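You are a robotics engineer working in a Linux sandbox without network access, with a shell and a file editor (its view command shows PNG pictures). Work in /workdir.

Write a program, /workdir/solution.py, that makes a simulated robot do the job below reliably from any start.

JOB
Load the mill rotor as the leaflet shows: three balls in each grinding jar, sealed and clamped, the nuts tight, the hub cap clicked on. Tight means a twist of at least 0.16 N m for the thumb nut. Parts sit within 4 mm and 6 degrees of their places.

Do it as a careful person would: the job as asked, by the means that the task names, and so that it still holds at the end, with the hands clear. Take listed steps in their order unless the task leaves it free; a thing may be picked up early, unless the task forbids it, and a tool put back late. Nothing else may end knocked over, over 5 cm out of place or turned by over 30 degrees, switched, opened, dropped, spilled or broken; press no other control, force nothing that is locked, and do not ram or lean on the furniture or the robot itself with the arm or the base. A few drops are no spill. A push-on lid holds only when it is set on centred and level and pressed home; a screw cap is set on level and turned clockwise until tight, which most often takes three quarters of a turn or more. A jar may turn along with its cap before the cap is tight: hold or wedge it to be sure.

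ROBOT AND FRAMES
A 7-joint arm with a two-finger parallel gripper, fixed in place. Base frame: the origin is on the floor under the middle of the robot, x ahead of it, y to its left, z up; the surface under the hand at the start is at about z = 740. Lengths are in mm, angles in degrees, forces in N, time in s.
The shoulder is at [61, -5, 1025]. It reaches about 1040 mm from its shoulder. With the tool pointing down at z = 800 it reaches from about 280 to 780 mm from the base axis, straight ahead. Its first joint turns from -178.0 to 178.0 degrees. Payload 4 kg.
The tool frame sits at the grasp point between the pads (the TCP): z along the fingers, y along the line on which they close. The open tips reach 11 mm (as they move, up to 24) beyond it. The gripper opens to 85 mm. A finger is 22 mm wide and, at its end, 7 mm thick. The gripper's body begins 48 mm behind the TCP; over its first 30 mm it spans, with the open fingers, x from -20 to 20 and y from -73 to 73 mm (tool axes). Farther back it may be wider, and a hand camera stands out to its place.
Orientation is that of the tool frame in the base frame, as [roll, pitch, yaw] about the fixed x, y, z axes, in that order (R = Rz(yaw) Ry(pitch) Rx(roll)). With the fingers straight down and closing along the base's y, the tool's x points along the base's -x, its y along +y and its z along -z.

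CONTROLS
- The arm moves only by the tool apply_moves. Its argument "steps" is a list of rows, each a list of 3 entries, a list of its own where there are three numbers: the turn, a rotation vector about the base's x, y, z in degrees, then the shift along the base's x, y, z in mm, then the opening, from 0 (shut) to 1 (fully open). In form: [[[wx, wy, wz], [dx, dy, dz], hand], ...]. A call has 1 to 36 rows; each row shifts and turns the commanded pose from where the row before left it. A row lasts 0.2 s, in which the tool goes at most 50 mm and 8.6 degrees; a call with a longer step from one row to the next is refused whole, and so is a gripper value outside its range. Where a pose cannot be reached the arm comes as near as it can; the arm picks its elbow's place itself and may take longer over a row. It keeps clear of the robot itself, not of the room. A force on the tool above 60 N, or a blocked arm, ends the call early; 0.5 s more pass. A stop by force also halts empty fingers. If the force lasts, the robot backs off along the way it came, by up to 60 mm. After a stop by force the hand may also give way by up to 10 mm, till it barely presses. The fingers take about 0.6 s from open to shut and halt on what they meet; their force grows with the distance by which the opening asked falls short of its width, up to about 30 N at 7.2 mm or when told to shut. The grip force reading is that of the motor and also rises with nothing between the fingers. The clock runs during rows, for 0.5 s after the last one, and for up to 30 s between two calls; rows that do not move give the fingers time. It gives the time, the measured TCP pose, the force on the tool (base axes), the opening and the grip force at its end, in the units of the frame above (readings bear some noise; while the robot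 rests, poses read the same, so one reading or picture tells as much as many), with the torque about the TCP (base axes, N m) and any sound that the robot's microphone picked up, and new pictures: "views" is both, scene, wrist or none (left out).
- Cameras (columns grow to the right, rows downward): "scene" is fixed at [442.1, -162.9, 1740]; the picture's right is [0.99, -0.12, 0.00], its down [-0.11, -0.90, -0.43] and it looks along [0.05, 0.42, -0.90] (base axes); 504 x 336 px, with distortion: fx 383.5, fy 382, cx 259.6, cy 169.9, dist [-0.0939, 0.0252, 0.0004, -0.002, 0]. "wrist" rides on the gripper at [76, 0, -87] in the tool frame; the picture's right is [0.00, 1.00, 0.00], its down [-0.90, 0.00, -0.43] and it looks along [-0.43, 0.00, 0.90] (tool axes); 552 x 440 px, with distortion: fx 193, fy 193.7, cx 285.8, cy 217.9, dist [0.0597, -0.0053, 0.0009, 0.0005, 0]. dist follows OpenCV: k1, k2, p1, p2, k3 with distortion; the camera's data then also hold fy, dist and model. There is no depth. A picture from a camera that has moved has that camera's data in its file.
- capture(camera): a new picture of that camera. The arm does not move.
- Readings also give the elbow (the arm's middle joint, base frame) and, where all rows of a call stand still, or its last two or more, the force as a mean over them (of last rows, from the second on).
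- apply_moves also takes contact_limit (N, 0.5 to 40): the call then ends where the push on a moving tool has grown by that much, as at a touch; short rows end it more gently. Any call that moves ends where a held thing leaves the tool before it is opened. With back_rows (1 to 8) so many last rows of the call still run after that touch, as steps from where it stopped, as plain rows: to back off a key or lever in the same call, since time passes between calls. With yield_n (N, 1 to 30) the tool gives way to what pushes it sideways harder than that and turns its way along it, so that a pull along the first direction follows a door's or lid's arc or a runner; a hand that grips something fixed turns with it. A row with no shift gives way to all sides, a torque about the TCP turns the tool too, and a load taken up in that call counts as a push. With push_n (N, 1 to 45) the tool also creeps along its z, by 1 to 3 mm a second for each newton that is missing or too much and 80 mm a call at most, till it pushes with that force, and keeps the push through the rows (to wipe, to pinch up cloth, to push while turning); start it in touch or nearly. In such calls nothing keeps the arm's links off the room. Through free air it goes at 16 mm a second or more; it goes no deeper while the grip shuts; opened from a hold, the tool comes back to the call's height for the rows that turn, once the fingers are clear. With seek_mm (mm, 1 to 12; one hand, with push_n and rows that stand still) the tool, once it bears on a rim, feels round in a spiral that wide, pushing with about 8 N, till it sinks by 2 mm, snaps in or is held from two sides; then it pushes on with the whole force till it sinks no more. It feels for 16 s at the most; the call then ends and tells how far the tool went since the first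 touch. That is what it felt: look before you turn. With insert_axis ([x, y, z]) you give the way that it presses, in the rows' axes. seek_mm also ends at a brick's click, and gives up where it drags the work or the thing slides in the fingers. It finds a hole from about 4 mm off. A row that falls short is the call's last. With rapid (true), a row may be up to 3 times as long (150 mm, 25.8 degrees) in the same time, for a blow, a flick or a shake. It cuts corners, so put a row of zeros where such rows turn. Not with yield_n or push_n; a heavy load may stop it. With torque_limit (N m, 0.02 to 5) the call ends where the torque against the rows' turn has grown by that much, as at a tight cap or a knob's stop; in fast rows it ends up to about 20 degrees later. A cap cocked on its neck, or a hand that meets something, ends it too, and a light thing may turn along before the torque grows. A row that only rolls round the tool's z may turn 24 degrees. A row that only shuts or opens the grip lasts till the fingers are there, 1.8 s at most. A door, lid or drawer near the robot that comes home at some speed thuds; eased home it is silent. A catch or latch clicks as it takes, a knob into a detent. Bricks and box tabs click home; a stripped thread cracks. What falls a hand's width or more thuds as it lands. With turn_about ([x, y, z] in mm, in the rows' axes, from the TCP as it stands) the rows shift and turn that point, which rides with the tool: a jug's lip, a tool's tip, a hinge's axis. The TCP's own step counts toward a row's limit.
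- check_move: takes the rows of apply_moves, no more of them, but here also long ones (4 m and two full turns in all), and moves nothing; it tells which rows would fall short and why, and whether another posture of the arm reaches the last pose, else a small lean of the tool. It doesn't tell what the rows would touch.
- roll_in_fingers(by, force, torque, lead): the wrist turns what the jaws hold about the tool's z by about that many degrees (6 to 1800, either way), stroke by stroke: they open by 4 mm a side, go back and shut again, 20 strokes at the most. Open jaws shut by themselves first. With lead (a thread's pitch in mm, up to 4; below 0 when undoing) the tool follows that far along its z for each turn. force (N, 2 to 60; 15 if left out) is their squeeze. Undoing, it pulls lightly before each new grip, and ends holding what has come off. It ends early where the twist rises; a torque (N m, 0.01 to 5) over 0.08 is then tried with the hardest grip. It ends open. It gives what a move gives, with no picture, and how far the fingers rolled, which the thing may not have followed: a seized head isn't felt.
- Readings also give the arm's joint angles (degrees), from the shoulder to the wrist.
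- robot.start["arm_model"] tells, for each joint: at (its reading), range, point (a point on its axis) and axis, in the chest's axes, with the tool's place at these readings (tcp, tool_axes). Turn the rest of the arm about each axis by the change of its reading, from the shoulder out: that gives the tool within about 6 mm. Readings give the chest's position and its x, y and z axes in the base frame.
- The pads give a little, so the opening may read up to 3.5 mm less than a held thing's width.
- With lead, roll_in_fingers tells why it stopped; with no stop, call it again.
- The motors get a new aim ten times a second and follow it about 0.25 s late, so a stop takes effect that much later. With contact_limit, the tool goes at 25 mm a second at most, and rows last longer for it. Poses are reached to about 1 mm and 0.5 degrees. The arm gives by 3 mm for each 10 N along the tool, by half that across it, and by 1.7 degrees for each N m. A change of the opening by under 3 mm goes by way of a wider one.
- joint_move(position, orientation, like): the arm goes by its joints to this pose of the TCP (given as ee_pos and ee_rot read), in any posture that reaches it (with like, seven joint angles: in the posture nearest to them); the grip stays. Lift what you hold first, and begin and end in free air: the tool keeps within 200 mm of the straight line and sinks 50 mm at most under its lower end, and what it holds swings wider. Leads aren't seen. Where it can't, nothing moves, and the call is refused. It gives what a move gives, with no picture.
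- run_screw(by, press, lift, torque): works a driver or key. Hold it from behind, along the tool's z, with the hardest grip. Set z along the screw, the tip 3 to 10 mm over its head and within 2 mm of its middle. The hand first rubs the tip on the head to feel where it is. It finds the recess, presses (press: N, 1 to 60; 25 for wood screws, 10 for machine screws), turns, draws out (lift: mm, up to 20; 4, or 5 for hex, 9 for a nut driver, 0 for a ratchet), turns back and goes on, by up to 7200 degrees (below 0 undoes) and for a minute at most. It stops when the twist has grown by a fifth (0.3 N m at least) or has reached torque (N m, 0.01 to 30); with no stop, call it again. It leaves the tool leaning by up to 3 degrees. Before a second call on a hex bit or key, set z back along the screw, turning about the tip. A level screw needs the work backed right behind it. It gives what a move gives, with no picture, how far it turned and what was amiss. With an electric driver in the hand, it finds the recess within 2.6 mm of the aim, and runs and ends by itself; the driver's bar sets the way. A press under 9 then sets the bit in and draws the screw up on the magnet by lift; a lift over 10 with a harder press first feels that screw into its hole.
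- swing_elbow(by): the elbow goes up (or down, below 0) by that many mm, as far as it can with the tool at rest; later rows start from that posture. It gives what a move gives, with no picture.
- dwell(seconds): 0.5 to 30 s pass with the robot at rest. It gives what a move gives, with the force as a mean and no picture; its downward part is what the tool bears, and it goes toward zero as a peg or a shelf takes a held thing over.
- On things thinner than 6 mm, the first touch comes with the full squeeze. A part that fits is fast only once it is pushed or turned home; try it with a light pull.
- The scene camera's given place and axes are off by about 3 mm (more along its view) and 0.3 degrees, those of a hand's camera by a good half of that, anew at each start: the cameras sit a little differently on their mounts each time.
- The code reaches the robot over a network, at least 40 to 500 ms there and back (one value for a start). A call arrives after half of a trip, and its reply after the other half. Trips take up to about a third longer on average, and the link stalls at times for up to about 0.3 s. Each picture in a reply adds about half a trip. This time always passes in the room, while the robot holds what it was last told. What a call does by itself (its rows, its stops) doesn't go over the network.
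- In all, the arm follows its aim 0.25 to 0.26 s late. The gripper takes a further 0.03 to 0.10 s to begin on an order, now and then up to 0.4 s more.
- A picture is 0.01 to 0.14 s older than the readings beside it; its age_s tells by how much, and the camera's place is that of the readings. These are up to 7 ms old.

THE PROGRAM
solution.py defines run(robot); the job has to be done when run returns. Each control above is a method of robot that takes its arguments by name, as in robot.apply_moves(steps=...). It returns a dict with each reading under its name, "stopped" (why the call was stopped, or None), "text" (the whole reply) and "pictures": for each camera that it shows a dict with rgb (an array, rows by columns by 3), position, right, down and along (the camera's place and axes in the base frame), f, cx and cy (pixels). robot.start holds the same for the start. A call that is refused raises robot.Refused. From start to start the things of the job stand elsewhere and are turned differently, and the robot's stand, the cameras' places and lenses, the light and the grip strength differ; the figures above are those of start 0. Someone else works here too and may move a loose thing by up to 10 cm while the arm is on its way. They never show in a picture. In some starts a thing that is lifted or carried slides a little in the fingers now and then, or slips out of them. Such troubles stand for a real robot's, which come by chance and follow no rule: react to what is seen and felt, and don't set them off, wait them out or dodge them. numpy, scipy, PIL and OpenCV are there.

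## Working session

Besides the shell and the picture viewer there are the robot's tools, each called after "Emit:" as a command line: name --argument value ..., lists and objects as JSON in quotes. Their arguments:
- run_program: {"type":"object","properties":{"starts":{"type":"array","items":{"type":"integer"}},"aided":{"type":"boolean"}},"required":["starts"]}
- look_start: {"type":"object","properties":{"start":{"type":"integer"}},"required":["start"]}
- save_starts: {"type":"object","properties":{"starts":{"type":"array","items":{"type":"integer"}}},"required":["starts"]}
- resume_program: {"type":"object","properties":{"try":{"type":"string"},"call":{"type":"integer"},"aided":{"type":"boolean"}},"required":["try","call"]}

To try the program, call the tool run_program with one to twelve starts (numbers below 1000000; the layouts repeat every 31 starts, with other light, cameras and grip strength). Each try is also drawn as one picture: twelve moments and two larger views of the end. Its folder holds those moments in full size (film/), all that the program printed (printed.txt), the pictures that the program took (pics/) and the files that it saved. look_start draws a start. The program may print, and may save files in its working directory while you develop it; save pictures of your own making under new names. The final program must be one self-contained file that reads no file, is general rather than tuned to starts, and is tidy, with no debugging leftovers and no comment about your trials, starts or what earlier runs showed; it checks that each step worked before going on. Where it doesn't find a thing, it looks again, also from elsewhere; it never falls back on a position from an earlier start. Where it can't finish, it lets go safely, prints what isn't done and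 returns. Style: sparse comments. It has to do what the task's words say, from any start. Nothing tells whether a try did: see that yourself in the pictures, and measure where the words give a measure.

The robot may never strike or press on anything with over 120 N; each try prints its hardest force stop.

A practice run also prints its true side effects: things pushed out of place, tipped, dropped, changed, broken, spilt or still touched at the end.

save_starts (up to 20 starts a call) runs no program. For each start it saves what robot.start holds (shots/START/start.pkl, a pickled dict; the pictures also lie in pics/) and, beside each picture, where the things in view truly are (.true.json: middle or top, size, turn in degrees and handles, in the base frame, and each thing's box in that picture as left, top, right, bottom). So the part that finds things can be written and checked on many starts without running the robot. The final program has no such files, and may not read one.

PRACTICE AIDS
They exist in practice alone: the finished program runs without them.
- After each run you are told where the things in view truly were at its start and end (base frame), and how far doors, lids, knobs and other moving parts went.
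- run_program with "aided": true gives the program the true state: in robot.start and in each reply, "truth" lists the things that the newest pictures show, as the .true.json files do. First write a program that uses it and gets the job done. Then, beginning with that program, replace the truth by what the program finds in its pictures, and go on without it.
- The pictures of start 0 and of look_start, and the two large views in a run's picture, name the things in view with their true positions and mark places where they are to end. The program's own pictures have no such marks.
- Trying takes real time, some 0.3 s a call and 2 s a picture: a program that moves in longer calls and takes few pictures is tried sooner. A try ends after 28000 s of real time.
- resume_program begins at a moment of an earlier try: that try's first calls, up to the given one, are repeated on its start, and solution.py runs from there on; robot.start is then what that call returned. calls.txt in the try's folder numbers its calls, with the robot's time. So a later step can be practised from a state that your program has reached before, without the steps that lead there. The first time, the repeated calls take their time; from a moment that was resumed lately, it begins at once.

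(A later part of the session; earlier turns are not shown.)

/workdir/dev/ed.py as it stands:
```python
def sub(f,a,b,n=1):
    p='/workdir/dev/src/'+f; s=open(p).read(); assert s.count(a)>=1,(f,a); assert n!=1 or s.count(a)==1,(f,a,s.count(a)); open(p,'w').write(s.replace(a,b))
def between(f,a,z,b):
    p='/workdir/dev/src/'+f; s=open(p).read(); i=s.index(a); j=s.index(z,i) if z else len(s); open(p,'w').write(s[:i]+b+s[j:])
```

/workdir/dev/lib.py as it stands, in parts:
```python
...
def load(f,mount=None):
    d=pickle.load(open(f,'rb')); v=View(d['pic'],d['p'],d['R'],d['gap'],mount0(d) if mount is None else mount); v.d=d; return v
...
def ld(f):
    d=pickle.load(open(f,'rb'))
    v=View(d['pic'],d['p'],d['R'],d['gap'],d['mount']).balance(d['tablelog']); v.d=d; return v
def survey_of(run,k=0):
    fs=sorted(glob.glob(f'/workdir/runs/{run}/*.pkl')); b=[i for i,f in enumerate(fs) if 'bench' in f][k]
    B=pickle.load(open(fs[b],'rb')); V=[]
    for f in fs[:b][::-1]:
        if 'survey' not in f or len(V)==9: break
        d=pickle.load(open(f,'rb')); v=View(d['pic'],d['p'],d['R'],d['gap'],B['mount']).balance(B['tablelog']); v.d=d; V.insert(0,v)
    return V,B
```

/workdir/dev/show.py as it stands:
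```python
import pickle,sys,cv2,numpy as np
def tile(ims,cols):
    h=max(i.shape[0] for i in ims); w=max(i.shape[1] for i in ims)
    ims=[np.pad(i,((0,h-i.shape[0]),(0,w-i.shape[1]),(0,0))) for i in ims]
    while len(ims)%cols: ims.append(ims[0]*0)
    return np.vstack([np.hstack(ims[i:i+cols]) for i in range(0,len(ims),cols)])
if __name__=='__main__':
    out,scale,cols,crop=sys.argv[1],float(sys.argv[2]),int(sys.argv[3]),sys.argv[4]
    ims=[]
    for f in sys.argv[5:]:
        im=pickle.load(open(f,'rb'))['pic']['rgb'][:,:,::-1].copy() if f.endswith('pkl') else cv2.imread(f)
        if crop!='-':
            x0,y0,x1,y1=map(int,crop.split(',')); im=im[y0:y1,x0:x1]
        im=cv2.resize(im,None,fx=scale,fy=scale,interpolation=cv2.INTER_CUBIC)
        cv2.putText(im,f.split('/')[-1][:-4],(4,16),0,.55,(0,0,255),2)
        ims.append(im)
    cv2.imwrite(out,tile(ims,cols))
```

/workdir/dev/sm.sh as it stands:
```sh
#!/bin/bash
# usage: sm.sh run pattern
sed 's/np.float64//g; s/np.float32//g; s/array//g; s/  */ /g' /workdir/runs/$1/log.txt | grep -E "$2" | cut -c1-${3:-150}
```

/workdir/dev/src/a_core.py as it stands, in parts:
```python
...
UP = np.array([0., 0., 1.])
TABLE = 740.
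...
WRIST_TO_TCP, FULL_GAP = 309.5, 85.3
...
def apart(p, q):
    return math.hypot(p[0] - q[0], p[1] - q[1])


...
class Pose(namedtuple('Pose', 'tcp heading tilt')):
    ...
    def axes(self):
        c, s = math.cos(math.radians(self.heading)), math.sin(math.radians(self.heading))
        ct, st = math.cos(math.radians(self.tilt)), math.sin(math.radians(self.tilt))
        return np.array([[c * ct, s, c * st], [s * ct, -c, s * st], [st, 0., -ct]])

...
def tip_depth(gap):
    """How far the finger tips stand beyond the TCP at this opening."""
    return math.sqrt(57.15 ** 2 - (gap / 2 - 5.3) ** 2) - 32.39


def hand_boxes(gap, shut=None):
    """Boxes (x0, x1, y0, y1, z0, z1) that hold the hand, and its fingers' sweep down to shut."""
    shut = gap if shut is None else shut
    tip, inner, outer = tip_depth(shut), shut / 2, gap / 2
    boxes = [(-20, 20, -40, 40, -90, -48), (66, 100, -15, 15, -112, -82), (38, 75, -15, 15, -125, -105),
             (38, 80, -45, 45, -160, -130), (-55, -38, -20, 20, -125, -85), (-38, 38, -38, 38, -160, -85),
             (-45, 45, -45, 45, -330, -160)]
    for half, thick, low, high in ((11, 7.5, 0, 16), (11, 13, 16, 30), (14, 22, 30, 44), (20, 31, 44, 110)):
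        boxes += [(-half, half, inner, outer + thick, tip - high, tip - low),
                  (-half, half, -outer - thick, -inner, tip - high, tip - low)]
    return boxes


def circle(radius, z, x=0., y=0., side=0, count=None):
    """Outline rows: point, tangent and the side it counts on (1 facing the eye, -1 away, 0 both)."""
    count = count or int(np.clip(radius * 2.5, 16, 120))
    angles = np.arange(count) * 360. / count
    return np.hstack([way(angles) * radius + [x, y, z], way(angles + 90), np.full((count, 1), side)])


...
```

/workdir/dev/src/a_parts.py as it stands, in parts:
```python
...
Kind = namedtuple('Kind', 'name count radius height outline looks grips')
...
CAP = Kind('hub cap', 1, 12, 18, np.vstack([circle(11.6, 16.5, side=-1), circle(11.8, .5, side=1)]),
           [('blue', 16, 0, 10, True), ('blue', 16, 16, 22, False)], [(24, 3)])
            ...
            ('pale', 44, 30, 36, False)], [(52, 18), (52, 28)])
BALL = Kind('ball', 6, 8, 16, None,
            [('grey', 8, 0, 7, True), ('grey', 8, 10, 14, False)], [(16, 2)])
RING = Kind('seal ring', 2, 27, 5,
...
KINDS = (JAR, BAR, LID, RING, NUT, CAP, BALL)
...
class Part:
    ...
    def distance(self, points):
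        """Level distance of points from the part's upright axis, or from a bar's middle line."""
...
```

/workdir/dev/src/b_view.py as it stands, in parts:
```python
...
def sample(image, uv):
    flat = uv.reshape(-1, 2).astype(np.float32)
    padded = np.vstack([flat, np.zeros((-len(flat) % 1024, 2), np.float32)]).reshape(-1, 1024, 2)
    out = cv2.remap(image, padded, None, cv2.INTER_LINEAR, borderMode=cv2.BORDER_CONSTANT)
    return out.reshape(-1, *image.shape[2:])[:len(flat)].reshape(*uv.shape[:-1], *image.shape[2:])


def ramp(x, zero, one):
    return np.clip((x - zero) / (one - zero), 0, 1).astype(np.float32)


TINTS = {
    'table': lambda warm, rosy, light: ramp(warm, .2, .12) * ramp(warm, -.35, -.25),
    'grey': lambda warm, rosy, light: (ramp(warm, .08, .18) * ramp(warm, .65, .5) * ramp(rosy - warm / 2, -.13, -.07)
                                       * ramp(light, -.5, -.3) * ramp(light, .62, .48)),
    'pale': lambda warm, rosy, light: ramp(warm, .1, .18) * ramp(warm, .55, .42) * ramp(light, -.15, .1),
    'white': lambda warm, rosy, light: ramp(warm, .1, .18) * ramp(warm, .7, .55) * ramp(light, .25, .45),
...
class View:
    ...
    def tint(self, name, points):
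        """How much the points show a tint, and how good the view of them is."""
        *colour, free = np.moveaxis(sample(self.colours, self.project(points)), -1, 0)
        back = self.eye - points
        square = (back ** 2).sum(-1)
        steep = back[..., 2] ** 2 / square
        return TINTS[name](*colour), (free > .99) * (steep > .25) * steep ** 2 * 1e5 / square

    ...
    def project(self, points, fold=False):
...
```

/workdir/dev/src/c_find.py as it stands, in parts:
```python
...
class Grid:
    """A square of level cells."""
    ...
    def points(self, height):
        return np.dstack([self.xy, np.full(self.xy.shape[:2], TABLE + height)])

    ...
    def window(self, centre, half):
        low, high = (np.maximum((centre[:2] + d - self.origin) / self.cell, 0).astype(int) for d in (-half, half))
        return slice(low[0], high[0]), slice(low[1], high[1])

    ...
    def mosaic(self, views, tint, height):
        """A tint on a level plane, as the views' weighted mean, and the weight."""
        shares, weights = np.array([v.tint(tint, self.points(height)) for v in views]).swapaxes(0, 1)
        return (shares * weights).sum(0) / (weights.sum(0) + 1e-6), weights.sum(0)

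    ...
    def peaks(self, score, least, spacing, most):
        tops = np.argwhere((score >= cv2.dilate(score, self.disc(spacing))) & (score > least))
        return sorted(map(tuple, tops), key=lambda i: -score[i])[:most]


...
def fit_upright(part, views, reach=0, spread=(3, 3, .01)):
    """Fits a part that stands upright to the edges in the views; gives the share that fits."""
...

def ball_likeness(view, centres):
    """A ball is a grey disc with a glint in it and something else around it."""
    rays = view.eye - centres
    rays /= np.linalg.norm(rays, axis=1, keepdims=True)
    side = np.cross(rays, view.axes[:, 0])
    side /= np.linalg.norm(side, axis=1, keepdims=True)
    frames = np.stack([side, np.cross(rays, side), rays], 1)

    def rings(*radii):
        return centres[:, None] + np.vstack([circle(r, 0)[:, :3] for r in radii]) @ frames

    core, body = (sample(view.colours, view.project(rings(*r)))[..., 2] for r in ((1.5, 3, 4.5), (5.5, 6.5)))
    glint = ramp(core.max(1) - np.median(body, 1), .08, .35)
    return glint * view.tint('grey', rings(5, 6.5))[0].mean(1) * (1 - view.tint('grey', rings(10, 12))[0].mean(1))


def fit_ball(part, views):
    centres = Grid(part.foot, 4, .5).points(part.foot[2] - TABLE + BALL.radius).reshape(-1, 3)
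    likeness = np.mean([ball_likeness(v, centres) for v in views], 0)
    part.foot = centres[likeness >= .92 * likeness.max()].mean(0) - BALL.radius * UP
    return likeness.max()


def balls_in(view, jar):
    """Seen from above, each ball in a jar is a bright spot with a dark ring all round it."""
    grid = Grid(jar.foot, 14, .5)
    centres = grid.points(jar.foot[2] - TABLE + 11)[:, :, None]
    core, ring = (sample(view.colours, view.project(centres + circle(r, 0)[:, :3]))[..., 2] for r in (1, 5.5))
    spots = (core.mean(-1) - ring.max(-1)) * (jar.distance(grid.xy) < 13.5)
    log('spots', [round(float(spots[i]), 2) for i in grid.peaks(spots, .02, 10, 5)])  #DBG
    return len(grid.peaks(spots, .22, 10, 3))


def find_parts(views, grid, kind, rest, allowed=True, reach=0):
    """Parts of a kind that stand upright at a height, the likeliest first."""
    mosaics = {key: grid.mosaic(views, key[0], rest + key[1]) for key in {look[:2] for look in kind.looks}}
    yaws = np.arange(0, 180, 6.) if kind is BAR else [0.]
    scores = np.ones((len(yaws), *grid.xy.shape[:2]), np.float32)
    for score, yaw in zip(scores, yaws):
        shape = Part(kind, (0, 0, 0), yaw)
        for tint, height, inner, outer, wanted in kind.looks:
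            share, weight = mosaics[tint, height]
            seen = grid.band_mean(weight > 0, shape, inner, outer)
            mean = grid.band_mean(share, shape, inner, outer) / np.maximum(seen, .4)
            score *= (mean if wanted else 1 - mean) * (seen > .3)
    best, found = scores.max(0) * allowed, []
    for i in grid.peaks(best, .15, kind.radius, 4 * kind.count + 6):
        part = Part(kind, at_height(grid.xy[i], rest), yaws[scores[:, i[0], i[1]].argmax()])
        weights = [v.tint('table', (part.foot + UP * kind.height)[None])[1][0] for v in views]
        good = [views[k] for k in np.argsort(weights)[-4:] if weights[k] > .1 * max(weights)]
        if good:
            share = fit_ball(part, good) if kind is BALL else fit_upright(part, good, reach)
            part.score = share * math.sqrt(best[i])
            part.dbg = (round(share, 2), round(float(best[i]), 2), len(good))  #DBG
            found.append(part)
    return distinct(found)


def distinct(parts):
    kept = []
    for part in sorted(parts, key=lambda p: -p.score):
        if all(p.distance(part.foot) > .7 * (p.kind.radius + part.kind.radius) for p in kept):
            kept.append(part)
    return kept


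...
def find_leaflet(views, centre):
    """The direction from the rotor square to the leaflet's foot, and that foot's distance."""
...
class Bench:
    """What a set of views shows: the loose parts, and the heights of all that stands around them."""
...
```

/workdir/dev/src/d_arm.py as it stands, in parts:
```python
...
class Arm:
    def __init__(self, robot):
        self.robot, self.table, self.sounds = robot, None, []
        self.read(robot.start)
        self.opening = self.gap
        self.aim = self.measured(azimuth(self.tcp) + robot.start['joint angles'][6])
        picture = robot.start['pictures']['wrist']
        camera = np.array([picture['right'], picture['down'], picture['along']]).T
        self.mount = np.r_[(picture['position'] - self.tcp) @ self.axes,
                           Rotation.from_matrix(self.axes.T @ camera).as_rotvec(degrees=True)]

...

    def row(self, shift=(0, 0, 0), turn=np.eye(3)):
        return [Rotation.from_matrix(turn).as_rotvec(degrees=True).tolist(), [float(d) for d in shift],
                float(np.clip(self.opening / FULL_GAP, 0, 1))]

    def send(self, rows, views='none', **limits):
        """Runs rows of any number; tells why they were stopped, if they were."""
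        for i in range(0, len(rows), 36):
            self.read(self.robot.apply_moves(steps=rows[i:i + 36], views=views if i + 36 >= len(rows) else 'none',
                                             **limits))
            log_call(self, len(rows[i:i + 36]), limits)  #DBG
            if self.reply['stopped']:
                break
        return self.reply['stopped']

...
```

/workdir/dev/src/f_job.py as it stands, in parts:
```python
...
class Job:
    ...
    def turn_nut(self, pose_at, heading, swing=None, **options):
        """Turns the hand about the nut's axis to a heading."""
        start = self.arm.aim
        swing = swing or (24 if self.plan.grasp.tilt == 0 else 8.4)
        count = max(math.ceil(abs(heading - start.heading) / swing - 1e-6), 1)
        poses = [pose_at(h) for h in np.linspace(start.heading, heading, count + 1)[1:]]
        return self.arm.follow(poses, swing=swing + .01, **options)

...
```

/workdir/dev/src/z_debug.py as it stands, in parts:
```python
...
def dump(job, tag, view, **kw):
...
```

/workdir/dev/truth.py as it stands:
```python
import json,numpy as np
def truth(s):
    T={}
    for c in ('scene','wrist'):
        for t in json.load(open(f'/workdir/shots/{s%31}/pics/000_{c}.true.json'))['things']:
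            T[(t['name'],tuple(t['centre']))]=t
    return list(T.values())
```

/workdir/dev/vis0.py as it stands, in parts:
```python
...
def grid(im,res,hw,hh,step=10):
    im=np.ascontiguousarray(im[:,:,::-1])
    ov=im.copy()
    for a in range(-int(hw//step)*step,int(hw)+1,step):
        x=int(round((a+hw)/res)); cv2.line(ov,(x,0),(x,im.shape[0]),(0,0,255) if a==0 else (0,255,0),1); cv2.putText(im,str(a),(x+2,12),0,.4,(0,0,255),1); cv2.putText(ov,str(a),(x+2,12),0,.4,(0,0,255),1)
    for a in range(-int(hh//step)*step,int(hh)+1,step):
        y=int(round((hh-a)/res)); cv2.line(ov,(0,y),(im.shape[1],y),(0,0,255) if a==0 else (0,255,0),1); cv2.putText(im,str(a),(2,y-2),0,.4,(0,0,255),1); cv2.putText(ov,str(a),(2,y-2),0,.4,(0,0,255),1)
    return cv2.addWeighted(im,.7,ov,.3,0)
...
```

View /workdir/v/a.png

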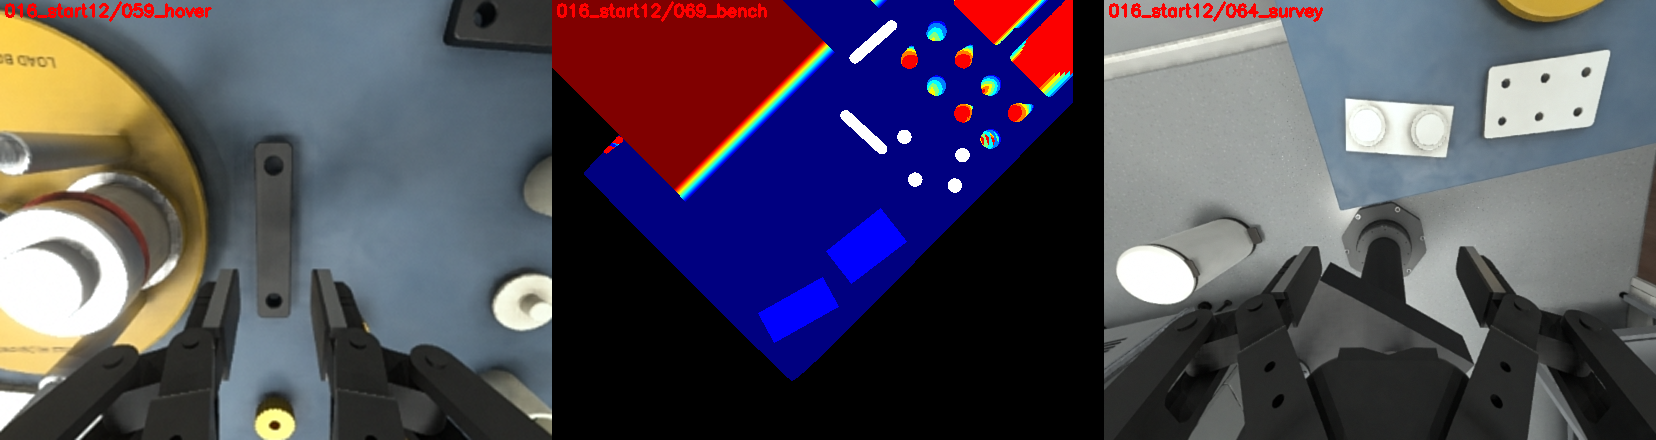

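```bash
cd /workdir/dev; python3 - <<'E'
from ed import *
between('a_core.py','''    for half, thick, low, high in''','''def circle(''','''    knuckle, joint = np.array([63 + gap / 12, -70 - gap / 3.5]), np.array([outer + 32, tip_depth(gap) - 57])
    links = [(half, inner, outer + thick, tip - high, tip - low)
             for half, thick, low, high in ((11, 7.5, 0, 16), (11, 13, 16, 30), (14, 22, 30, 44), (20, 31, 44, 110))]
    links += [(14, outer + 24, y, -102, z + 12) for y, z in np.linspace(joint, knuckle, 5)[1:]]
    return boxes + [(-half, half, *ys, z0, z1) for half, y0, y1, z0, z1 in links for ys in ((y0, y1), (-y1, -y0))]


''')
between('d_arm.py','''    def row(self''','''    def send(''','''    def row(self, shift=(0, 0, 0), turn=np.eye(3)):
        """Rows count in tenths, so what one of them rounds off goes into the next."""
        wish = np.array([Rotation.from_matrix(turn).as_rotvec(degrees=True), shift]) + self.owed
        self.owed = wish - wish.round(1)
        return [*wish.round(1).tolist(), float(np.clip(self.opening / FULL_GAP, 0, 1))]

''')
sub('d_arm.py',"self.robot, self.table, self.sounds = robot, None, []","self.robot, self.table, self.sounds, self.owed = robot, None, [], np.zeros((2, 3))")
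sub('f_job.py',"swing or (24 if","swing or (23.7 if")
E
cat > t12.py <<'E'
from lib import *
# crops of true balls and false candidates in the survey views
ims=[]
for run in sys.argv[1:]:
    V,B=survey_of(run); s=int(run.split('start')[1])
    T=[t for t in truth(s) if t['name']=='grinding ball']
    TT={tuple(t['centre']) for v in V for t in v.d['truth'] or [] if t['name']=='grinding ball'}
    print(run,sorted(TT))
    for c in sorted(TT):
        c=np.array(c,float)
        w=[v.tint('table',c[None])[1][0] for v in V]
        for k in np.argsort(w)[-3:]:
            u=V[k].project(c[None])[0]
            ims.append(cv2.resize(cv2.getRectSubPix(V[k].picture['rgb'][:,:,::-1].copy(),(26,26),tuple(map(float,u))),(78,78),interpolation=cv2.INTER_CUBIC))
    while len(ims)%18: ims.append(ims[0]*0)
cv2.imwrite('/workdir/v/a.png',tile(ims,18))
E
python3 t12.py 015_start3 015_start7 016_start0 016_start12 016_start22 016_start24
```

```text
015_start3 [(184.0, 333.0, 748.0), (212.0, 300.0, 748.0), (256.0, 260.0, 748.0), (501.0, 153.0, 748.0), (528.0, -48.0, 748.0), (562.0, 146.0, 748.0)]
015_start7 [(326.0, 272.0, 748.0), (365.0, 245.0, 748.0), (441.0, 150.0, 748.0), (479.0, 364.0, 748.0), (710.0, 38.0, 748.0), (731.0, -18.0, 748.0)]
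016_start0 [(275.0, 240.0, 748.0), (375.0, 124.0, 748.0), (396.0, 170.0, 748.0), (462.0, 182.0, 756.0), (627.0, -37.0, 748.0), (698.0, 74.0, 748.0)]
016_start12 [(430.0, 366.0, 748.0), (534.0, 159.0, 756.0), (585.0, 458.0, 748.0), (652.0, -18.0, 748.0), (663.0, 43.0, 748.0), (850.0, 103.0, 748.0)]
016_start22 [(469.0, 17.0, 748.0), (557.0, 89.0, 756.0), (590.0, -93.0, 748.0), (594.0, 191.0, 748.0), (723.0, -191.0, 748.0), (730.0, -65.0, 748.0)]
016_start24 [(386.0, 188.0, 748.0), (448.0, 191.0, 756.0), (516.0, 195.0, 754.0), (522.0, 146.0, 756.0), (584.0, 63.0, 748.0), (628.0, -27.0, 748.0)]
```

View /workdir/v/a.png

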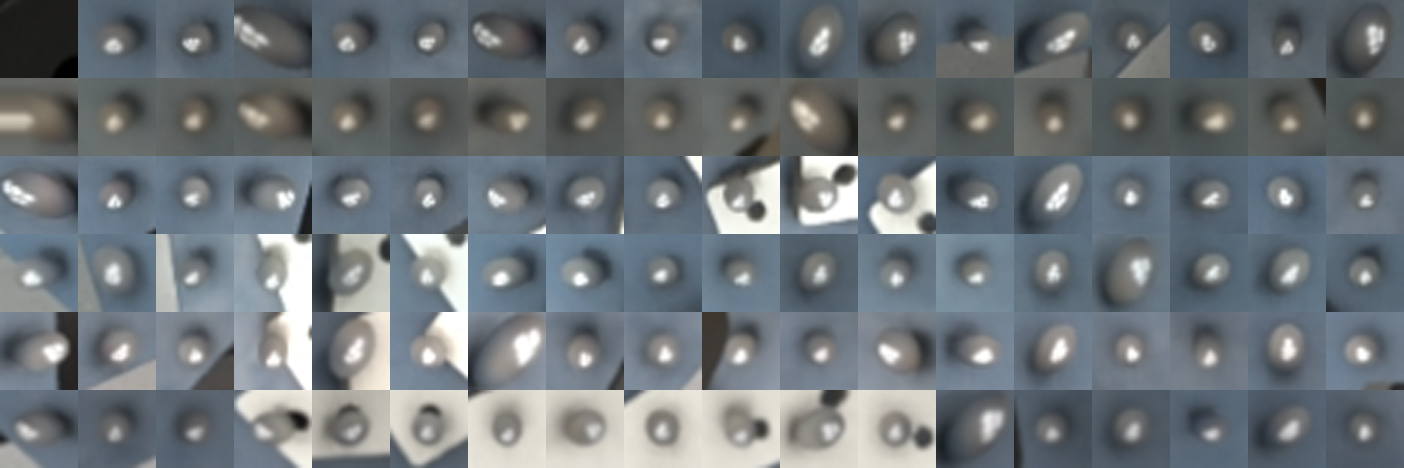

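```bash
cd /workdir/dev; python3 - <<'E'
from ed import *
between('c_find.py','def ball_likeness','def balls_in','''def ball_likeness(view, centres):
    """A ball is a grey disc with a glint in it and something else all round it."""
    rays = view.eye - centres
    rays /= np.linalg.norm(rays, axis=1, keepdims=True)
    side = np.cross(rays, view.axes[:, 0])
    side /= np.linalg.norm(side, axis=1, keepdims=True)
    frames = np.stack([side, np.cross(rays, side), rays], 1)
    rings = np.stack([circle(r, 0, count=16)[:, :3] for r in (1.5, 3.5, 6, 10.5)])
    colours = sample(view.colours, view.project(centres[:, None, None] + rings @ frames[:, None]))
    core, body, around = colours[:, :2], colours[:, 2], colours[:, 3]
    glint = ramp(core[..., 2].max((1, 2)) - np.percentile(body[..., 2], 70, axis=1), .03, .25)
    grey = TINTS['grey'](*np.moveaxis(body[..., :3], -1, 0)).mean(1)
    contrast = ramp(np.linalg.norm((body - around) * [1, 0, .6, 0], axis=-1), .05, .16).mean(1)
    return glint * grey * contrast ** 2


def find_balls(views, grid, rest, allowed):
    """Balls that rest at a height, the likeliest first."""
    def likeness(centres):
        weights = np.sqrt([view.tint('grey', centres)[1] for view in views])
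        total = np.zeros(len(centres))
        for view, weight in zip(views, weights):
            if weight.any():
                total[weight > 0] += weight[weight > 0] * ball_likeness(view, centres[weight > 0])
        return total / (weights.sum(0) + 1e-6)

    height, found = rest + BALL.radius, []
    cells = allowed & (grid.mosaic(views, 'grey', height)[0] + grid.mosaic(views, 'white', height)[0] > .4)
    score = np.zeros(cells.shape, np.float32)
    if cells.any():
        score[cells] = likeness(grid.points(height)[cells])
    for i in grid.peaks(score, .1, BALL.radius, 20):
        centres = Grid(grid.xy[i], 3, .5).points(height).reshape(-1, 3)
        fine = likeness(centres)
        found.append(Part(BALL, centres[fine >= .92 * fine.max()].mean(0) - BALL.radius * UP, 0, fine.max()))
    return distinct(found)


''')
sub('c_find.py','''    """Parts of a kind that stand upright at a height, the likeliest first."""
''','''    """Parts of a kind that stand upright at a height, the likeliest first."""
    if kind is BALL:
        return find_balls(views, grid, rest, allowed)
''')
sub('c_find.py',"share = fit_ball(part, good) if kind is BALL else fit_upright(part, good, reach)","share = fit_upright(part, good, reach)")
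sub('a_parts.py',"""BALL = Kind('ball', 6, 8, 16, None,
            [('grey', 8, 0, 7, True), ('grey', 8, 10, 14, False)], [(16, 2)])""","BALL = Kind('ball', 6, 8, 16, None, None, [(16, 2)])")
sub('b_view.py',"* ramp(light, -.5, -.3) * ramp(light, .62, .48)),","* ramp(light, -.5, -.3) * ramp(light, .85, .7)),")
E
cat > t13.py <<'E'
from lib import *
import time
log=lambda *a:None
NAMES={'grinding jar':'jar','grinding jar lid':'lid','grinding ball':'ball'}
def bench_of(run,k=0):
    V,B=survey_of(run,k); c=B['rotor'][0]
    return V,B,Bench(V,c,find_leaflet(V[:3],c),{k.name:k.count for k in KINDS},[])
if __name__=='__main__':
  for run in sys.argv[1:]:
    t=time.time(); V,B,b=bench_of(run)
    TT=np.array(sorted({tuple(t['centre']) for v in V for t in v.d['truth'] or [] if t['name']=='grinding ball'}))
    print(run,round(time.time()-t,1),' '.join(f"{p.score:.2f}"+(f"[{e:.1f}{'T' if p.foot[2]>741 else ''}]" if (e:=min(apart(p.foot,c) for c in TT))<6 else f"X{p.foot.round()}") for p in b.dbg['ball'][:9]))
    out=[]
    for f in sorted(glob.glob(f'/workdir/runs/{run}/*hover.pkl')):
        v=ld(f); P=v.d['part']
        if P['kind']!='ball': continue
        g=Grid(P['foot'],90,1.5); near=np.linalg.norm(g.xy-P['foot'][:2],axis=-1)<12
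        F=find_parts([v],g,BALL,P['foot'][2]-TABLE,near)
        TT=[t['centre'] for t in v.d['truth'] if t['name']=='grinding ball']
        e=min(apart(P['foot'],c) for c in TT)
        out.append((f"{F[0].score:.2f}[{min(apart(F[0].foot,c) for c in TT):.1f}{'T' if P['foot'][2]>741 else ''}]" if F else 'none')+('X' if e>12 else ''))
    print('    hover',*out)
E
python3 t13.py 015_start3 015_start7 016_start0 016_start12 016_start22 016_start24
```

```text
015_start3 10.5 0.91[0.7] 0.84[0.9] 0.81[0.7] 0.78[0.8] 0.66[0.3] 0.66[2.1] 0.63X[783. -11. 740.] 0.46X[768.  18. 740.] 0.41X[405. 603. 740.]
    hover 0.97[0.9] 0.98[1.3] 0.91[2.1] 0.79[1.8] 0.96[1.1] 0.97[1.8]
015_start7 10.7 0.80[0.6] 0.77[1.2] 0.74[0.7] 0.72[0.2] 0.63[0.7] 0.60X[483. 265. 740.] 0.57[1.0] 0.48X[928. -75. 740.] 0.39X[ 809. -194.  740.]
    hover 1.00[1.1] 0.95[1.4] 0.82[1.0] 0.83[0.9] 0.57[0.3] 0.78[1.2]
016_start0 11.5 0.98[1.0] 0.94[0.7] 0.90[0.9T] 0.79[0.2] 0.75[0.9] 0.71[1.1] 0.52X[673. 628. 740.] 0.50X[413. 239. 740.] 0.48X[ 716. -173.  740.]
    hover 1.00[0.3] 0.69[1.2] 0.58[0.8] 1.00[0.8] 0.91[1.1T] 1.00[1.0]
016_start12 11.0 0.96[1.4] 0.80[0.6] 0.79[0.7] 0.78[0.8] 0.67[1.0T] 0.51[1.7] 0.50X[788. 600. 740.] 0.39X[494. 191. 740.] 0.35X[480. 219. 740.]
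    hover 1.00[0.9] 0.94[1.2] 0.64[1.6] 0.75[1.7] 0.81[1.8T] 1.00[0.4]
016_start22 11.3 0.85[1.3] 0.82[1.1] 0.76[1.1] 0.75[0.3T] 0.71[0.2] 0.57[0.2] 0.43X[606. 462. 740.] 0.40X[ 861. -278.  740.] 0.39X[781. 530. 740.]
    hover
016_start24 11.3 0.80[1.0T] 0.78[0.5T] 0.66[1.0] 0.66[0.7T] 0.62[0.6] 0.56[0.7] 0.48X[303. 314. 748.] 0.46X[720. 670. 740.] 0.42X[412. 269. 748.]
    hover 0.90[1.6] 0.70[1.1] 0.93[1.0] 0.76[3.4T] 0.79[1.1T] 0.61[2.4T] 0.69[3.0T]
```

```bash
cd /workdir/dev; cat > t14.py <<'E'
from t13 import *
ims=[]
for run in sys.argv[1:]:
    V,B,b=bench_of(run)
    TT=np.array(sorted({tuple(t['centre']) for v in V for t in v.d['truth'] or [] if t['name']=='grinding ball'}))
    for p in [p for p in b.dbg['ball'] if min(apart(p.foot,c) for c in TT)>6][:4]:
        c=p.foot+8*UP
        w=[v.tint('table',c[None])[1][0] for v in V]
        for k in np.argsort(w)[::-1][:4]:
            u=V[k].project(c[None])[0]
            im=cv2.resize(cv2.getRectSubPix(V[k].picture['rgb'][:,:,::-1].copy(),(32,32),tuple(map(float,u))),(96,96),interpolation=cv2.INTER_CUBIC)
            cv2.putText(im,f'{ball_likeness(V[k],c[None])[0]:.2f} w{w[k]**.5:.1f}',(2,10),0,.38,(0,0,255),1)
            ims.append(im if w[k] else im*0)
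    while len(ims)%16: ims.append(ims[0]*0)
cv2.imwrite('/workdir/v/a.png',tile(ims,16))
E
python3 t14.py 015_start3 015_start7 016_start0 016_start12 016_start22 016_start24
```

```text
(no output)
```

View /workdir/v/a.png

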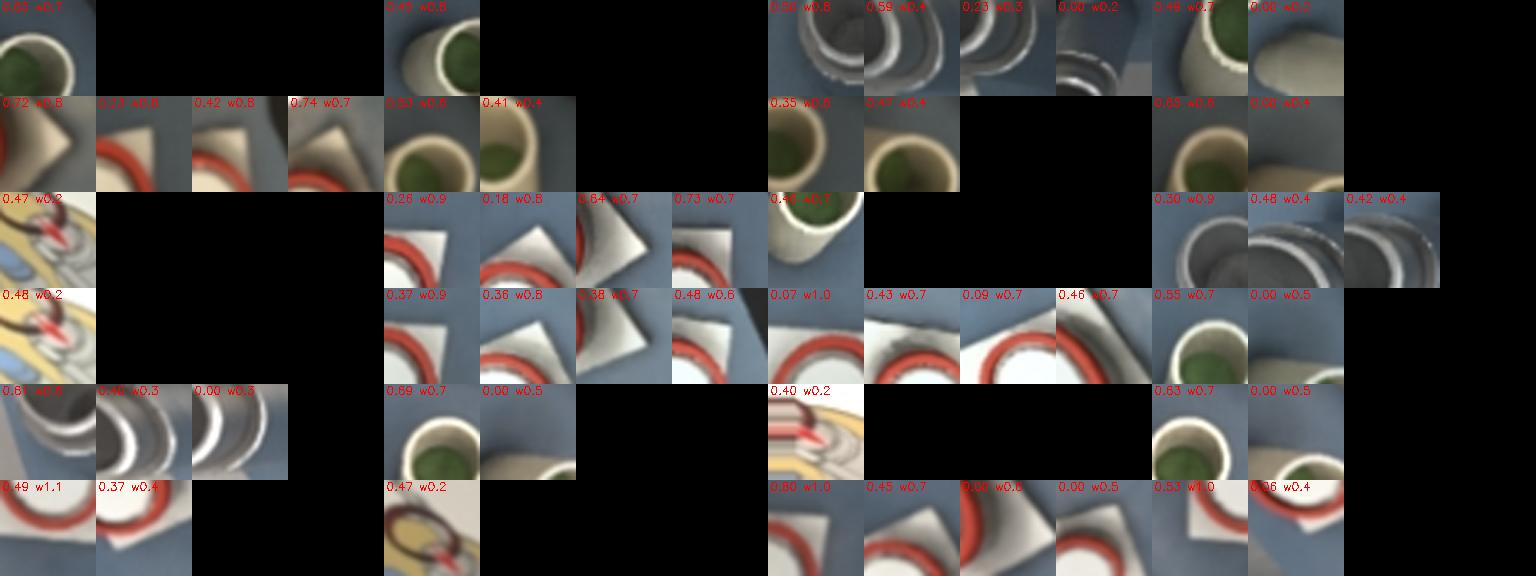

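```bash
cd /workdir/dev; cat > t15.py <<'E'
from t13 import *
# collect raw ring samples for true balls and false candidates
D=[]
RAD=(0,1.5,3,4,5,6,7,8,9,10,11,12)
def raw(view,centres):
    rays = view.eye - centres
    rays /= np.linalg.norm(rays, axis=1, keepdims=True)
    side = np.cross(rays, view.axes[:, 0])
    side /= np.linalg.norm(side, axis=1, keepdims=True)
    frames = np.stack([side, np.cross(rays, side), rays], 1)
    rings = np.stack([circle(r, 0, count=16)[:, :3] for r in RAD])
    return sample(view.colours, view.project(centres[:, None, None] + rings @ frames[:, None]))
for run in sys.argv[1:]:
    V,B,b=bench_of(run)
    TT=np.array(sorted({tuple(t['centre']) for v in V for t in v.d['truth'] or [] if t['name']=='grinding ball'}))
    for p in b.dbg['ball'][:22]:
        e=min(apart(p.foot,c) for c in TT)
        C=Grid(p.foot,3,1).points(p.foot[2]-TABLE+8).reshape(-1,3)
        W=np.array([v.tint('grey',C)[1] for v in V]); k=np.flatnonzero(W.any(1))
        D.append(dict(run=run,foot=p.foot,true=e<6,W=W[k],X=np.array([raw(V[i],C) for i in k]),hover=False))
    for f in sorted(glob.glob(f'/workdir/runs/{run}/*hover.pkl')):
        v=ld(f); P=v.d['part']
        if P['kind']!='ball': continue
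        TT=[t['centre'] for t in v.d['truth'] if t['name']=='grinding ball']
        c=np.array(min(TT,key=lambda c:apart(P['foot'],c)),float)
        if apart(c,P['foot'])>8: continue
        C=Grid(c,3,1).points(P['foot'][2]-TABLE+8).reshape(-1,3)
        D.append(dict(run=run,foot=P['foot'],true=True,W=v.tint('grey',C)[1][None],X=raw(v,C)[None],hover=True))
pickle.dump(D,open('balls.pkl','wb'))
E
python3 t15.py 015_start3 015_start7 016_start0 016_start12 016_start22 016_start24
cat > t16.py <<'E'
from lib import *
D=pickle.load(open('balls.pkl','rb'))
R={r:i for i,r in enumerate((0,1.5,3,4,5,6,7,8,9,10,11,12))}
def ev(name,f,pw=.5,reg=1e-6):
    S=[]
    for d in D:
        W=d['W']**pw; L=f(d['X']); S.append(((L*W).sum(0)/(W.sum(0)+reg)).max())
    S=np.array(S); t=np.array([d['true'] and not d['hover'] for d in D]); h=np.array([d['hover'] for d in D]); n=~t&~h
    print(f'{name:28s} true',np.sort(S[t])[:6],'hover',np.sort(S[h])[:4],'false',np.sort(S[n])[::-1][:7])
    return S
def mk(val=(5,6,7),lo=.0,hi=.2,gp=1,cp=2,q=100,out=10,body=6,c0=.05,c1=.16):
    def f(X):
        li=X[...,2]
        peak=li[...,:4,:].max((-1,-2))
        valley=li[...,[R[r] for r in val],:].min(-2)
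        glint=ramp(peak-np.percentile(valley,q,axis=-1),lo,hi)
        b=X[...,R[body],:,:]; a=X[...,R[out],:,:]
        grey=TINTS['grey'](b[...,0],b[...,1],b[...,2]).mean(-1)
        con=ramp(np.linalg.norm((b-a)*[1,0,.6,0],axis=-1),c0,c1).mean(-1)
        return glint*grey**gp*con**cp
    return f
if __name__=='__main__':
    ev('base',mk())
    ev('gp2',mk(gp=2))
    ev('gp2 cp1',mk(gp=2,cp=1))
    ev('gp3 cp1',mk(gp=3,cp=1))
    ev('hi.3',mk(gp=2,cp=1,lo=.05,hi=.3))
    ev('hi.4',mk(gp=2,cp=1,lo=.05,hi=.4))
    ev('val56',mk(gp=2,cp=1,val=(5,6)))
    ev('val6',mk(gp=2,cp=1,val=(6,)))
    ev('val456',mk(gp=2,cp=1,val=(4,5,6)))
    ev('out11',mk(gp=2,cp=1,out=11))
    ev('reg',mk(gp=2,cp=1),reg=.2)
E
python3 t16.py
```

```text
base                         true [0.48 0.48 0.52 0.53 0.56 0.56] hover [0.4  0.5  0.53 0.56] false [0.58 0.58 0.41 0.39 0.39 0.37 0.35]
gp2                          true [0.43 0.45 0.5  0.5  0.51 0.53] hover [0.4  0.46 0.49 0.5 ] false [0.54 0.53 0.36 0.35 0.34 0.34 0.31]
gp2 cp1                      true [0.57 0.59 0.59 0.6  0.61 0.61] hover [0.61 0.63 0.66 0.67] false [0.67 0.64 0.5  0.49 0.45 0.45 0.4 ]
gp3 cp1                      true [0.5  0.53 0.53 0.54 0.55 0.58] hover [0.53 0.63 0.65 0.67] false [0.62 0.61 0.45 0.45 0.44 0.44 0.39]
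hi.3                         true [0.56 0.56 0.57 0.57 0.57 0.59] hover [0.46 0.61 0.66 0.67] false [0.46 0.45 0.43 0.4  0.33 0.3  0.26]
hi.4                         true [0.47 0.47 0.52 0.53 0.55 0.56] hover [0.33 0.49 0.5  0.6 ] false [0.34 0.33 0.3  0.28 0.24 0.21 0.19]
val56                        true [0.53 0.55 0.56 0.57 0.57 0.58] hover [0.61 0.63 0.66 0.67] false [0.64 0.51 0.39 0.35 0.34 0.31 0.27]
val6                         true [0.53 0.55 0.56 0.57 0.57 0.58] hover [0.61 0.63 0.66 0.67] false [0.51 0.39 0.34 0.32 0.26 0.26 0.25]
val456                       true [0.53 0.55 0.56 0.57 0.57 0.58] hover [0.61 0.63 0.66 0.67] false [0.64 0.51 0.4  0.39 0.37 0.37 0.36]
out11                        true [0.59 0.6  0.62 0.63 0.66 0.67] hover [0.62 0.69 0.7  0.73] false [0.72 0.69 0.57 0.52 0.49 0.45 0.42]
reg                          true [0.52 0.53 0.55 0.56 0.56 0.58] hover [0.53 0.56 0.58 0.59] false [0.61 0.52 0.46 0.4  0.38 0.37 0.36]
```

```bash
cd /workdir/dev; cat > t17.py <<'E'
from t16 import *
for val in ((6,),(5,6),(5,6,7)):
  for lo,hi in ((.03,.25),(.05,.3),(.05,.35)):
    S=ev(f'{val} {lo} {hi}',mk(gp=2,cp=1,val=val,lo=lo,hi=hi,out=11),reg=.15)
S=ev('x',mk(gp=2,cp=1,val=(6,),lo=.05,hi=.3,out=11),reg=.15)
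for i in np.argsort(-S):
    d=D[i]
    if (not d['true'] and S[i]>.2) or (d['true'] and S[i]<.6): print(d['run'],d['foot'].round(),d['true'],d['hover'],round(S[i],2),np.sqrt(d['W'].max(1)))
E
python3 t17.py
```

```text
(6,) 0.03 0.25               true [0.5  0.52 0.54 0.55 0.56 0.57] hover [0.55 0.56 0.62 0.64] false [0.39 0.29 0.24 0.19 0.17 0.17 0.15]
(6,) 0.05 0.3                true [0.48 0.48 0.5  0.52 0.53 0.54] hover [0.44 0.56 0.59 0.59] false [0.29 0.21 0.17 0.13 0.12 0.11 0.11]
(6,) 0.05 0.35               true [0.45 0.47 0.49 0.5  0.51 0.51] hover [0.36 0.49 0.53 0.53] false [0.24 0.18 0.15 0.11 0.1  0.1  0.09]
(5, 6) 0.03 0.25             true [0.5  0.52 0.54 0.55 0.56 0.57] hover [0.55 0.56 0.62 0.65] false [0.43 0.39 0.29 0.24 0.23 0.18 0.17]
(5, 6) 0.05 0.3              true [0.48 0.48 0.5  0.52 0.53 0.54] hover [0.44 0.56 0.59 0.62] false [0.33 0.29 0.21 0.18 0.17 0.13 0.11]
(5, 6) 0.05 0.35             true [0.45 0.47 0.49 0.5  0.51 0.51] hover [0.36 0.49 0.56 0.56] false [0.27 0.24 0.18 0.15 0.15 0.11 0.1 ]
(5, 6, 7) 0.03 0.25          true [0.55 0.57 0.58 0.58 0.62 0.62] hover [0.57 0.62 0.62 0.66] false [0.56 0.48 0.47 0.43 0.41 0.37 0.31]
(5, 6, 7) 0.05 0.3           true [0.55 0.55 0.57 0.58 0.58 0.59] hover [0.5  0.57 0.59 0.62] false [0.48 0.43 0.38 0.37 0.32 0.3  0.24]
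(5, 6, 7) 0.05 0.35          true [0.54 0.54 0.54 0.54 0.57 0.57] hover [0.42 0.49 0.56 0.57] false [0.4  0.38 0.31 0.31 0.27 0.25 0.2 ]
x                            true [0.48 0.48 0.5  0.52 0.53 0.54] hover [0.44 0.56 0.59 0.59] false [0.29 0.21 0.17 0.13 0.12 0.11 0.11]
015_start3 [255. 260. 740.] True False 0.6 [0.37 0.48 0.34 1.01 0.8 ]
015_start3 [562. 146. 740.] True False 0.6 [0.66 0.5  1.04 0.75 0.78 0.72]
016_start12 [652. -17. 740.] True False 0.6 [0.5  0.36 0.23 0.84 0.89]
016_start12 [533. 159. 748.] True True 0.59 [1.53]
016_start12 [535. 159. 748.] True False 0.59 [0.63 0.74 0.74 0.79 0.9  0.74]
016_start24 [516. 195. 748.] True True 0.59 [1.51]
015_start7 [478. 364. 740.] True False 0.58 [0.54 0.82 0.41 1.01 0.42]
016_start0 [376. 124. 740.] True False 0.58 [0.4  0.43 0.47 0.75 0.99]
016_start24 [522. 147. 748.] True False 0.57 [0.6  0.82 0.53 1.08 0.69]
016_start22 [590. -93. 740.] True False 0.57 [0.35 0.67 0.41 1.01 0.7 ]
016_start24 [517. 195. 748.] True False 0.57 [0.68 0.75 0.85 0.63 1.03 0.78]
016_start12 [585. 459. 740.] True True 0.56 [1.55]
016_start12 [585. 459. 740.] True False 0.55 [0.43 0.27 0.91 0.42]
016_start12 [430. 368. 740.] True False 0.54 [0.25 0.85 0.78 0.31]
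016_start24 [629. -27. 740.] True False 0.54 [0.34 0.59 1.02]
016_start22 [469.  17. 740.] True False 0.54 [0.38 0.39 0.46 0.86 0.89]
016_start0 [276. 241. 740.] True False 0.53 [0.37 1.07 0.56]
016_start0 [628. -37. 740.] True False 0.52 [0.36 0.55 1.03 0.41]
016_start24 [386. 189. 740.] True False 0.5 [0.39 0.44 0.41 0.88 0.87]
016_start24 [585.  64. 740.] True False 0.48 [0.39 0.76 0.31 0.87 0.86]
015_start7 [442. 150. 740.] True False 0.48 [0.45 0.5  0.51 0.82 0.97]
016_start24 [517. 195. 748.] True True 0.44 [1.5]
015_start7 [483. 265. 740.] False False 0.29 [0.61 0.85 0.58 0.78 0.84 0.69 0.72]
016_start0 [413. 239. 740.] False False 0.21 [0.57 0.76 0.59 0.67 0.9  0.79]
```

```bash
cd /workdir/dev; python3 - <<'E'
from ed import *
sub('c_find.py',"for r in (1.5, 3.5, 6, 10.5)])","for r in (1, 2.5, 4, 6, 11)])")
between('c_find.py',"    core, body, around = colours[:, :2]","def find_balls",'''    core, body, around = colours[:, :3], colours[:, 3], colours[:, 4]
    glint = ramp(core[..., 2].max((1, 2)) - body[..., 2].max(1), .04, .28)
    grey = TINTS['grey'](*np.moveaxis(body[..., :3], -1, 0)).mean(1)
    contrast = ramp(np.linalg.norm((body - around) * [1, 0, .6, 0], axis=-1), .05, .16).mean(1)
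    return glint * grey ** 2 * contrast


''')
sub('c_find.py',"total / (weights.sum(0) + 1e-6)","total / (weights.sum(0) + .15)")
sub('c_find.py',"grid.peaks(score, .1, BALL.radius, 20)","grid.peaks(score, .06, BALL.radius, 20)")
sub('c_find.py',"centres[fine >= .92 * fine.max()]","centres[fine >= .8 * fine.max()]")
E
python3 t13.py 015_start3 015_start7 016_start0 016_start12 016_start22 016_start24; ./sm.sh 016_start22 "." 220 | tail -32
```

```text
015_start3 10.2 0.76[0.2] 0.69[0.5] 0.68[0.6] 0.67[1.9] 0.63[1.6] 0.61[1.1] 0.20X[ 686. -105.  740.] 0.20X[348. 301. 748.] 0.17X[280. 174. 740.]
    hover 0.89[1.0] 0.90[1.7] 0.79[1.8] 0.75[1.6] 0.87[1.4] 0.86[1.9]
015_start7 9.1 0.73[1.0] 0.65[0.6] 0.65[1.1] 0.64[1.0] 0.61[1.1] 0.49[0.9] 0.20X[488. 267. 748.] 0.17X[548. 270. 740.] 0.15X[620. 351. 740.]
    hover 0.91[1.4] 0.87[1.7] 0.79[1.2] 0.83[1.0] 0.67[0.8] 0.78[1.4]
016_start0 9.5 0.78[0.4] 0.70[0.7T] 0.70[0.9] 0.60[1.1] 0.60[0.9] 0.56[0.7] 0.22X[415. 237. 740.] 0.15X[497. 275. 740.] 0.13X[332. 130. 740.]
    hover 0.90[1.0] 0.74[1.2] 0.63[2.1] 0.91[1.2] 0.86[0.9T] 0.91[1.1]
016_start12 10.4 0.85[0.8] 0.67[0.3] 0.66[0.4] 0.62[1.0T] 0.57[1.0] 0.56[1.4] 0.13X[670. 309. 740.] 0.12X[592. 228. 740.] 0.11X[795. 184. 740.]
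    hover 0.91[1.0] 0.87[1.3] 0.59[2.2] 0.72[1.4] 0.65[2.1T] 0.92[0.4]
016_start22 10.2 0.75[0.5] 0.74[1.1] 0.65[1.4T] 0.65[0.2] 0.61[1.3] 0.56[1.3] 0.14X[615. 446. 740.] 0.13X[616. 152. 740.] 0.13X[713.  16. 740.]
    hover
016_start24 10.3 0.71[0.9T] 0.61[0.4T] 0.61[1.1T] 0.56[0.9] 0.54[0.5] 0.50[0.2] 0.15X[540. 310. 740.] 0.14X[620. 394. 740.] 0.14X[743. 269. 740.]
    hover 0.84[1.2] 0.73[1.3] 0.80[1.3] 0.57[0.8T] 0.80[1.5T] 0.68[2.1T] 0.64[0.4T]
 clamp bar 0.83[836. 23. 740.] 0.74[869. -41. 740.] 0.18[1001. -182. 740.] 
 lid 0.74[551. 227. 740.] 0.72[493. 292. 740.] 0.22[410. 164. 748.] 
 seal ring 0.60[417. 166. 756.] 0.57[473. 106. 756.] 0.09[459. 149. 756.] 
 thumb nut 0.95[ 681. -157. 740.] 0.93[658. -75. 740.] 0.93[ 739. -133. 740.] 0.93[924. 67. 740.] 0.19[ 837. -276. 740.] 
 hub cap 0.55[974. -54. 740.] 
 ball 0.80[730. -65. 740.] 0.76[ 723. -192. 740.] 0.72[594. 190. 740.] 0.71[589. -93. 740.] 0.58[469. 17. 740.] 0.57[557. 89. 748.] 0.36[315. 149. 740.]
[21 bench t=80 call 27]
TROUBLE there is no way to take the hub cap
calibrate [718.91 120.05 128.5 74.59 -1.28 -87.49 -20. -19.97 88.12] 0.93
calibrate [718.93 120.1 128.58 74.41 -0.89 -87.79 -19.89 -19.99 88.07] 0.88
leaflet ((45.32618988234782), (146.0)) 
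 jar 0.51[607. 283. 740.] 0.41[622. 438. 740.] 0.16[ 826. -269. 740.] 
 clamp bar 0.86[836. 23. 740.] 0.70[869. -41. 740.] 0.19[1054. -249. 740.] 
 lid 0.74[551. 227. 740.] 0.72[493. 292. 740.] 0.25[410. 164. 748.] 
 seal ring 0.60[417. 167. 756.] 0.54[473. 106. 756.] 0.10[428. 123. 756.] 
 thumb nut 0.96[658. -75. 740.] 0.94[924. 66. 740.] 0.93[ 681. -157. 740.] 0.92[ 739. -133. 740.] 0.18[ 837. -276. 740.] 
 hub cap 0.50[975. -54. 740.] 
 ball 0.87[730. -65. 740.] 0.81[ 723. -192. 740.] 0.72[594. 191. 740.] 0.69[589. -93. 740.] 0.62[469. 17. 740.] 0.55[556. 88. 748.] 0.37[1160. -384. 740.]
[31 bench t=121 call 41]
TROUBLE there is no way to take the hub cap
calibrate [718.96 120.18 128.48 74.23 -1.03 -87.63 -19.86 -19.97 88.16] 0.91
calibrate [718.93 120.23 128.58 74.38 -0.98 -87.54 -19.87 -20.01 88.06] 0.89
leaflet ((45.33629951404026), (146.0)) 
 jar 0.51[608. 283. 740.] 0.42[623. 438. 740.] 0.15[ 825. -269. 740.] 
 clamp bar 0.82[836. 23. 740.] 0.73[869. -41. 740.] 0.17[1170. -259. 740.] 
 lid 0.73[551. 227. 740.] 0.65[493. 292. 740.] 0.22[410. 164. 748.] 
 seal ring 0.66[417. 167. 756.] 0.55[473. 106. 756.] 0.09[460. 151. 756.] 
 thumb nut 0.96[924. 67. 740.] 0.96[658. -75. 740.] 0.94[ 681. -156. 740.] 0.94[ 739. -132. 740.] 0.17[ 836. -274. 740.] 
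 hub cap 0.58[974. -54. 740.] 
 ball 0.86[730. -65. 740.] 0.81[ 723. -192. 740.] 0.76[594. 191. 740.] 0.71[589. -93. 740.] 0.62[469. 17. 740.] 0.54[557. 88. 748.] 0.36[1162. -383. 740.]
[41 bench t=162 call 55]
TROUBLE there is no way to take the hub cap
```

```bash
cd /workdir/dev; ./sm.sh 016_start22 "hub cap" 220 | head; cat > t18.py <<'E'
from t13 import *
V,B,b=bench_of('016_start22',1)
cap=[p for p in b.parts if p.kind is CAP][0]; print(cap.foot)
w=b.grid.window(cap.foot,150)
im=cv2.applyColorMap(np.clip(b.heights[w]*4,0,255).astype(np.uint8),cv2.COLORMAP_JET)
for p in b.parts: im[p.distance(b.grid.xy[w])<p.kind.radius]=255
ims=[cv2.resize(im[::-1,::-1],(440,440),interpolation=0)]
for k in np.argsort([v.tint('grey',cap.foot[None])[1][0] for v in V])[-2:]: ims.append(V[k].picture['rgb'][:,:,::-1])
cv2.imwrite('/workdir/v/a.png',tile(ims,3))
for t in truth(22):
    if apart(t['centre'],cap.foot)<130: print(t['name'],t['centre'],t.get('size'))
E
python3 t18.py
```

```text
 hub cap 0.63[969. 26. 740.] 
PLAN hub cap (0.0, 0.0) 14.8 False (24, 3, 8, 40, 0) -8 40
hover hub cap [968.89 26.03 740. ] []
TROUBLE the hub cap is not where it was seen
 hub cap 0.55[974. -54. 740.] 
TROUBLE there is no way to take the hub cap
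 hub cap 0.50[975. -54. 740.] 
TROUBLE there is no way to take the hub cap
 hub cap 0.58[974. -54. 740.] 
TROUBLE there is no way to take the hub cap
[974.34 -53.97 740.  ]
clamp bar [868.0, -41.0, 746.0] [22.0, 112.0, 12.0]
hub cap [968.0, 26.0, 749.0] [24.0, 24.0, 18.0]
```

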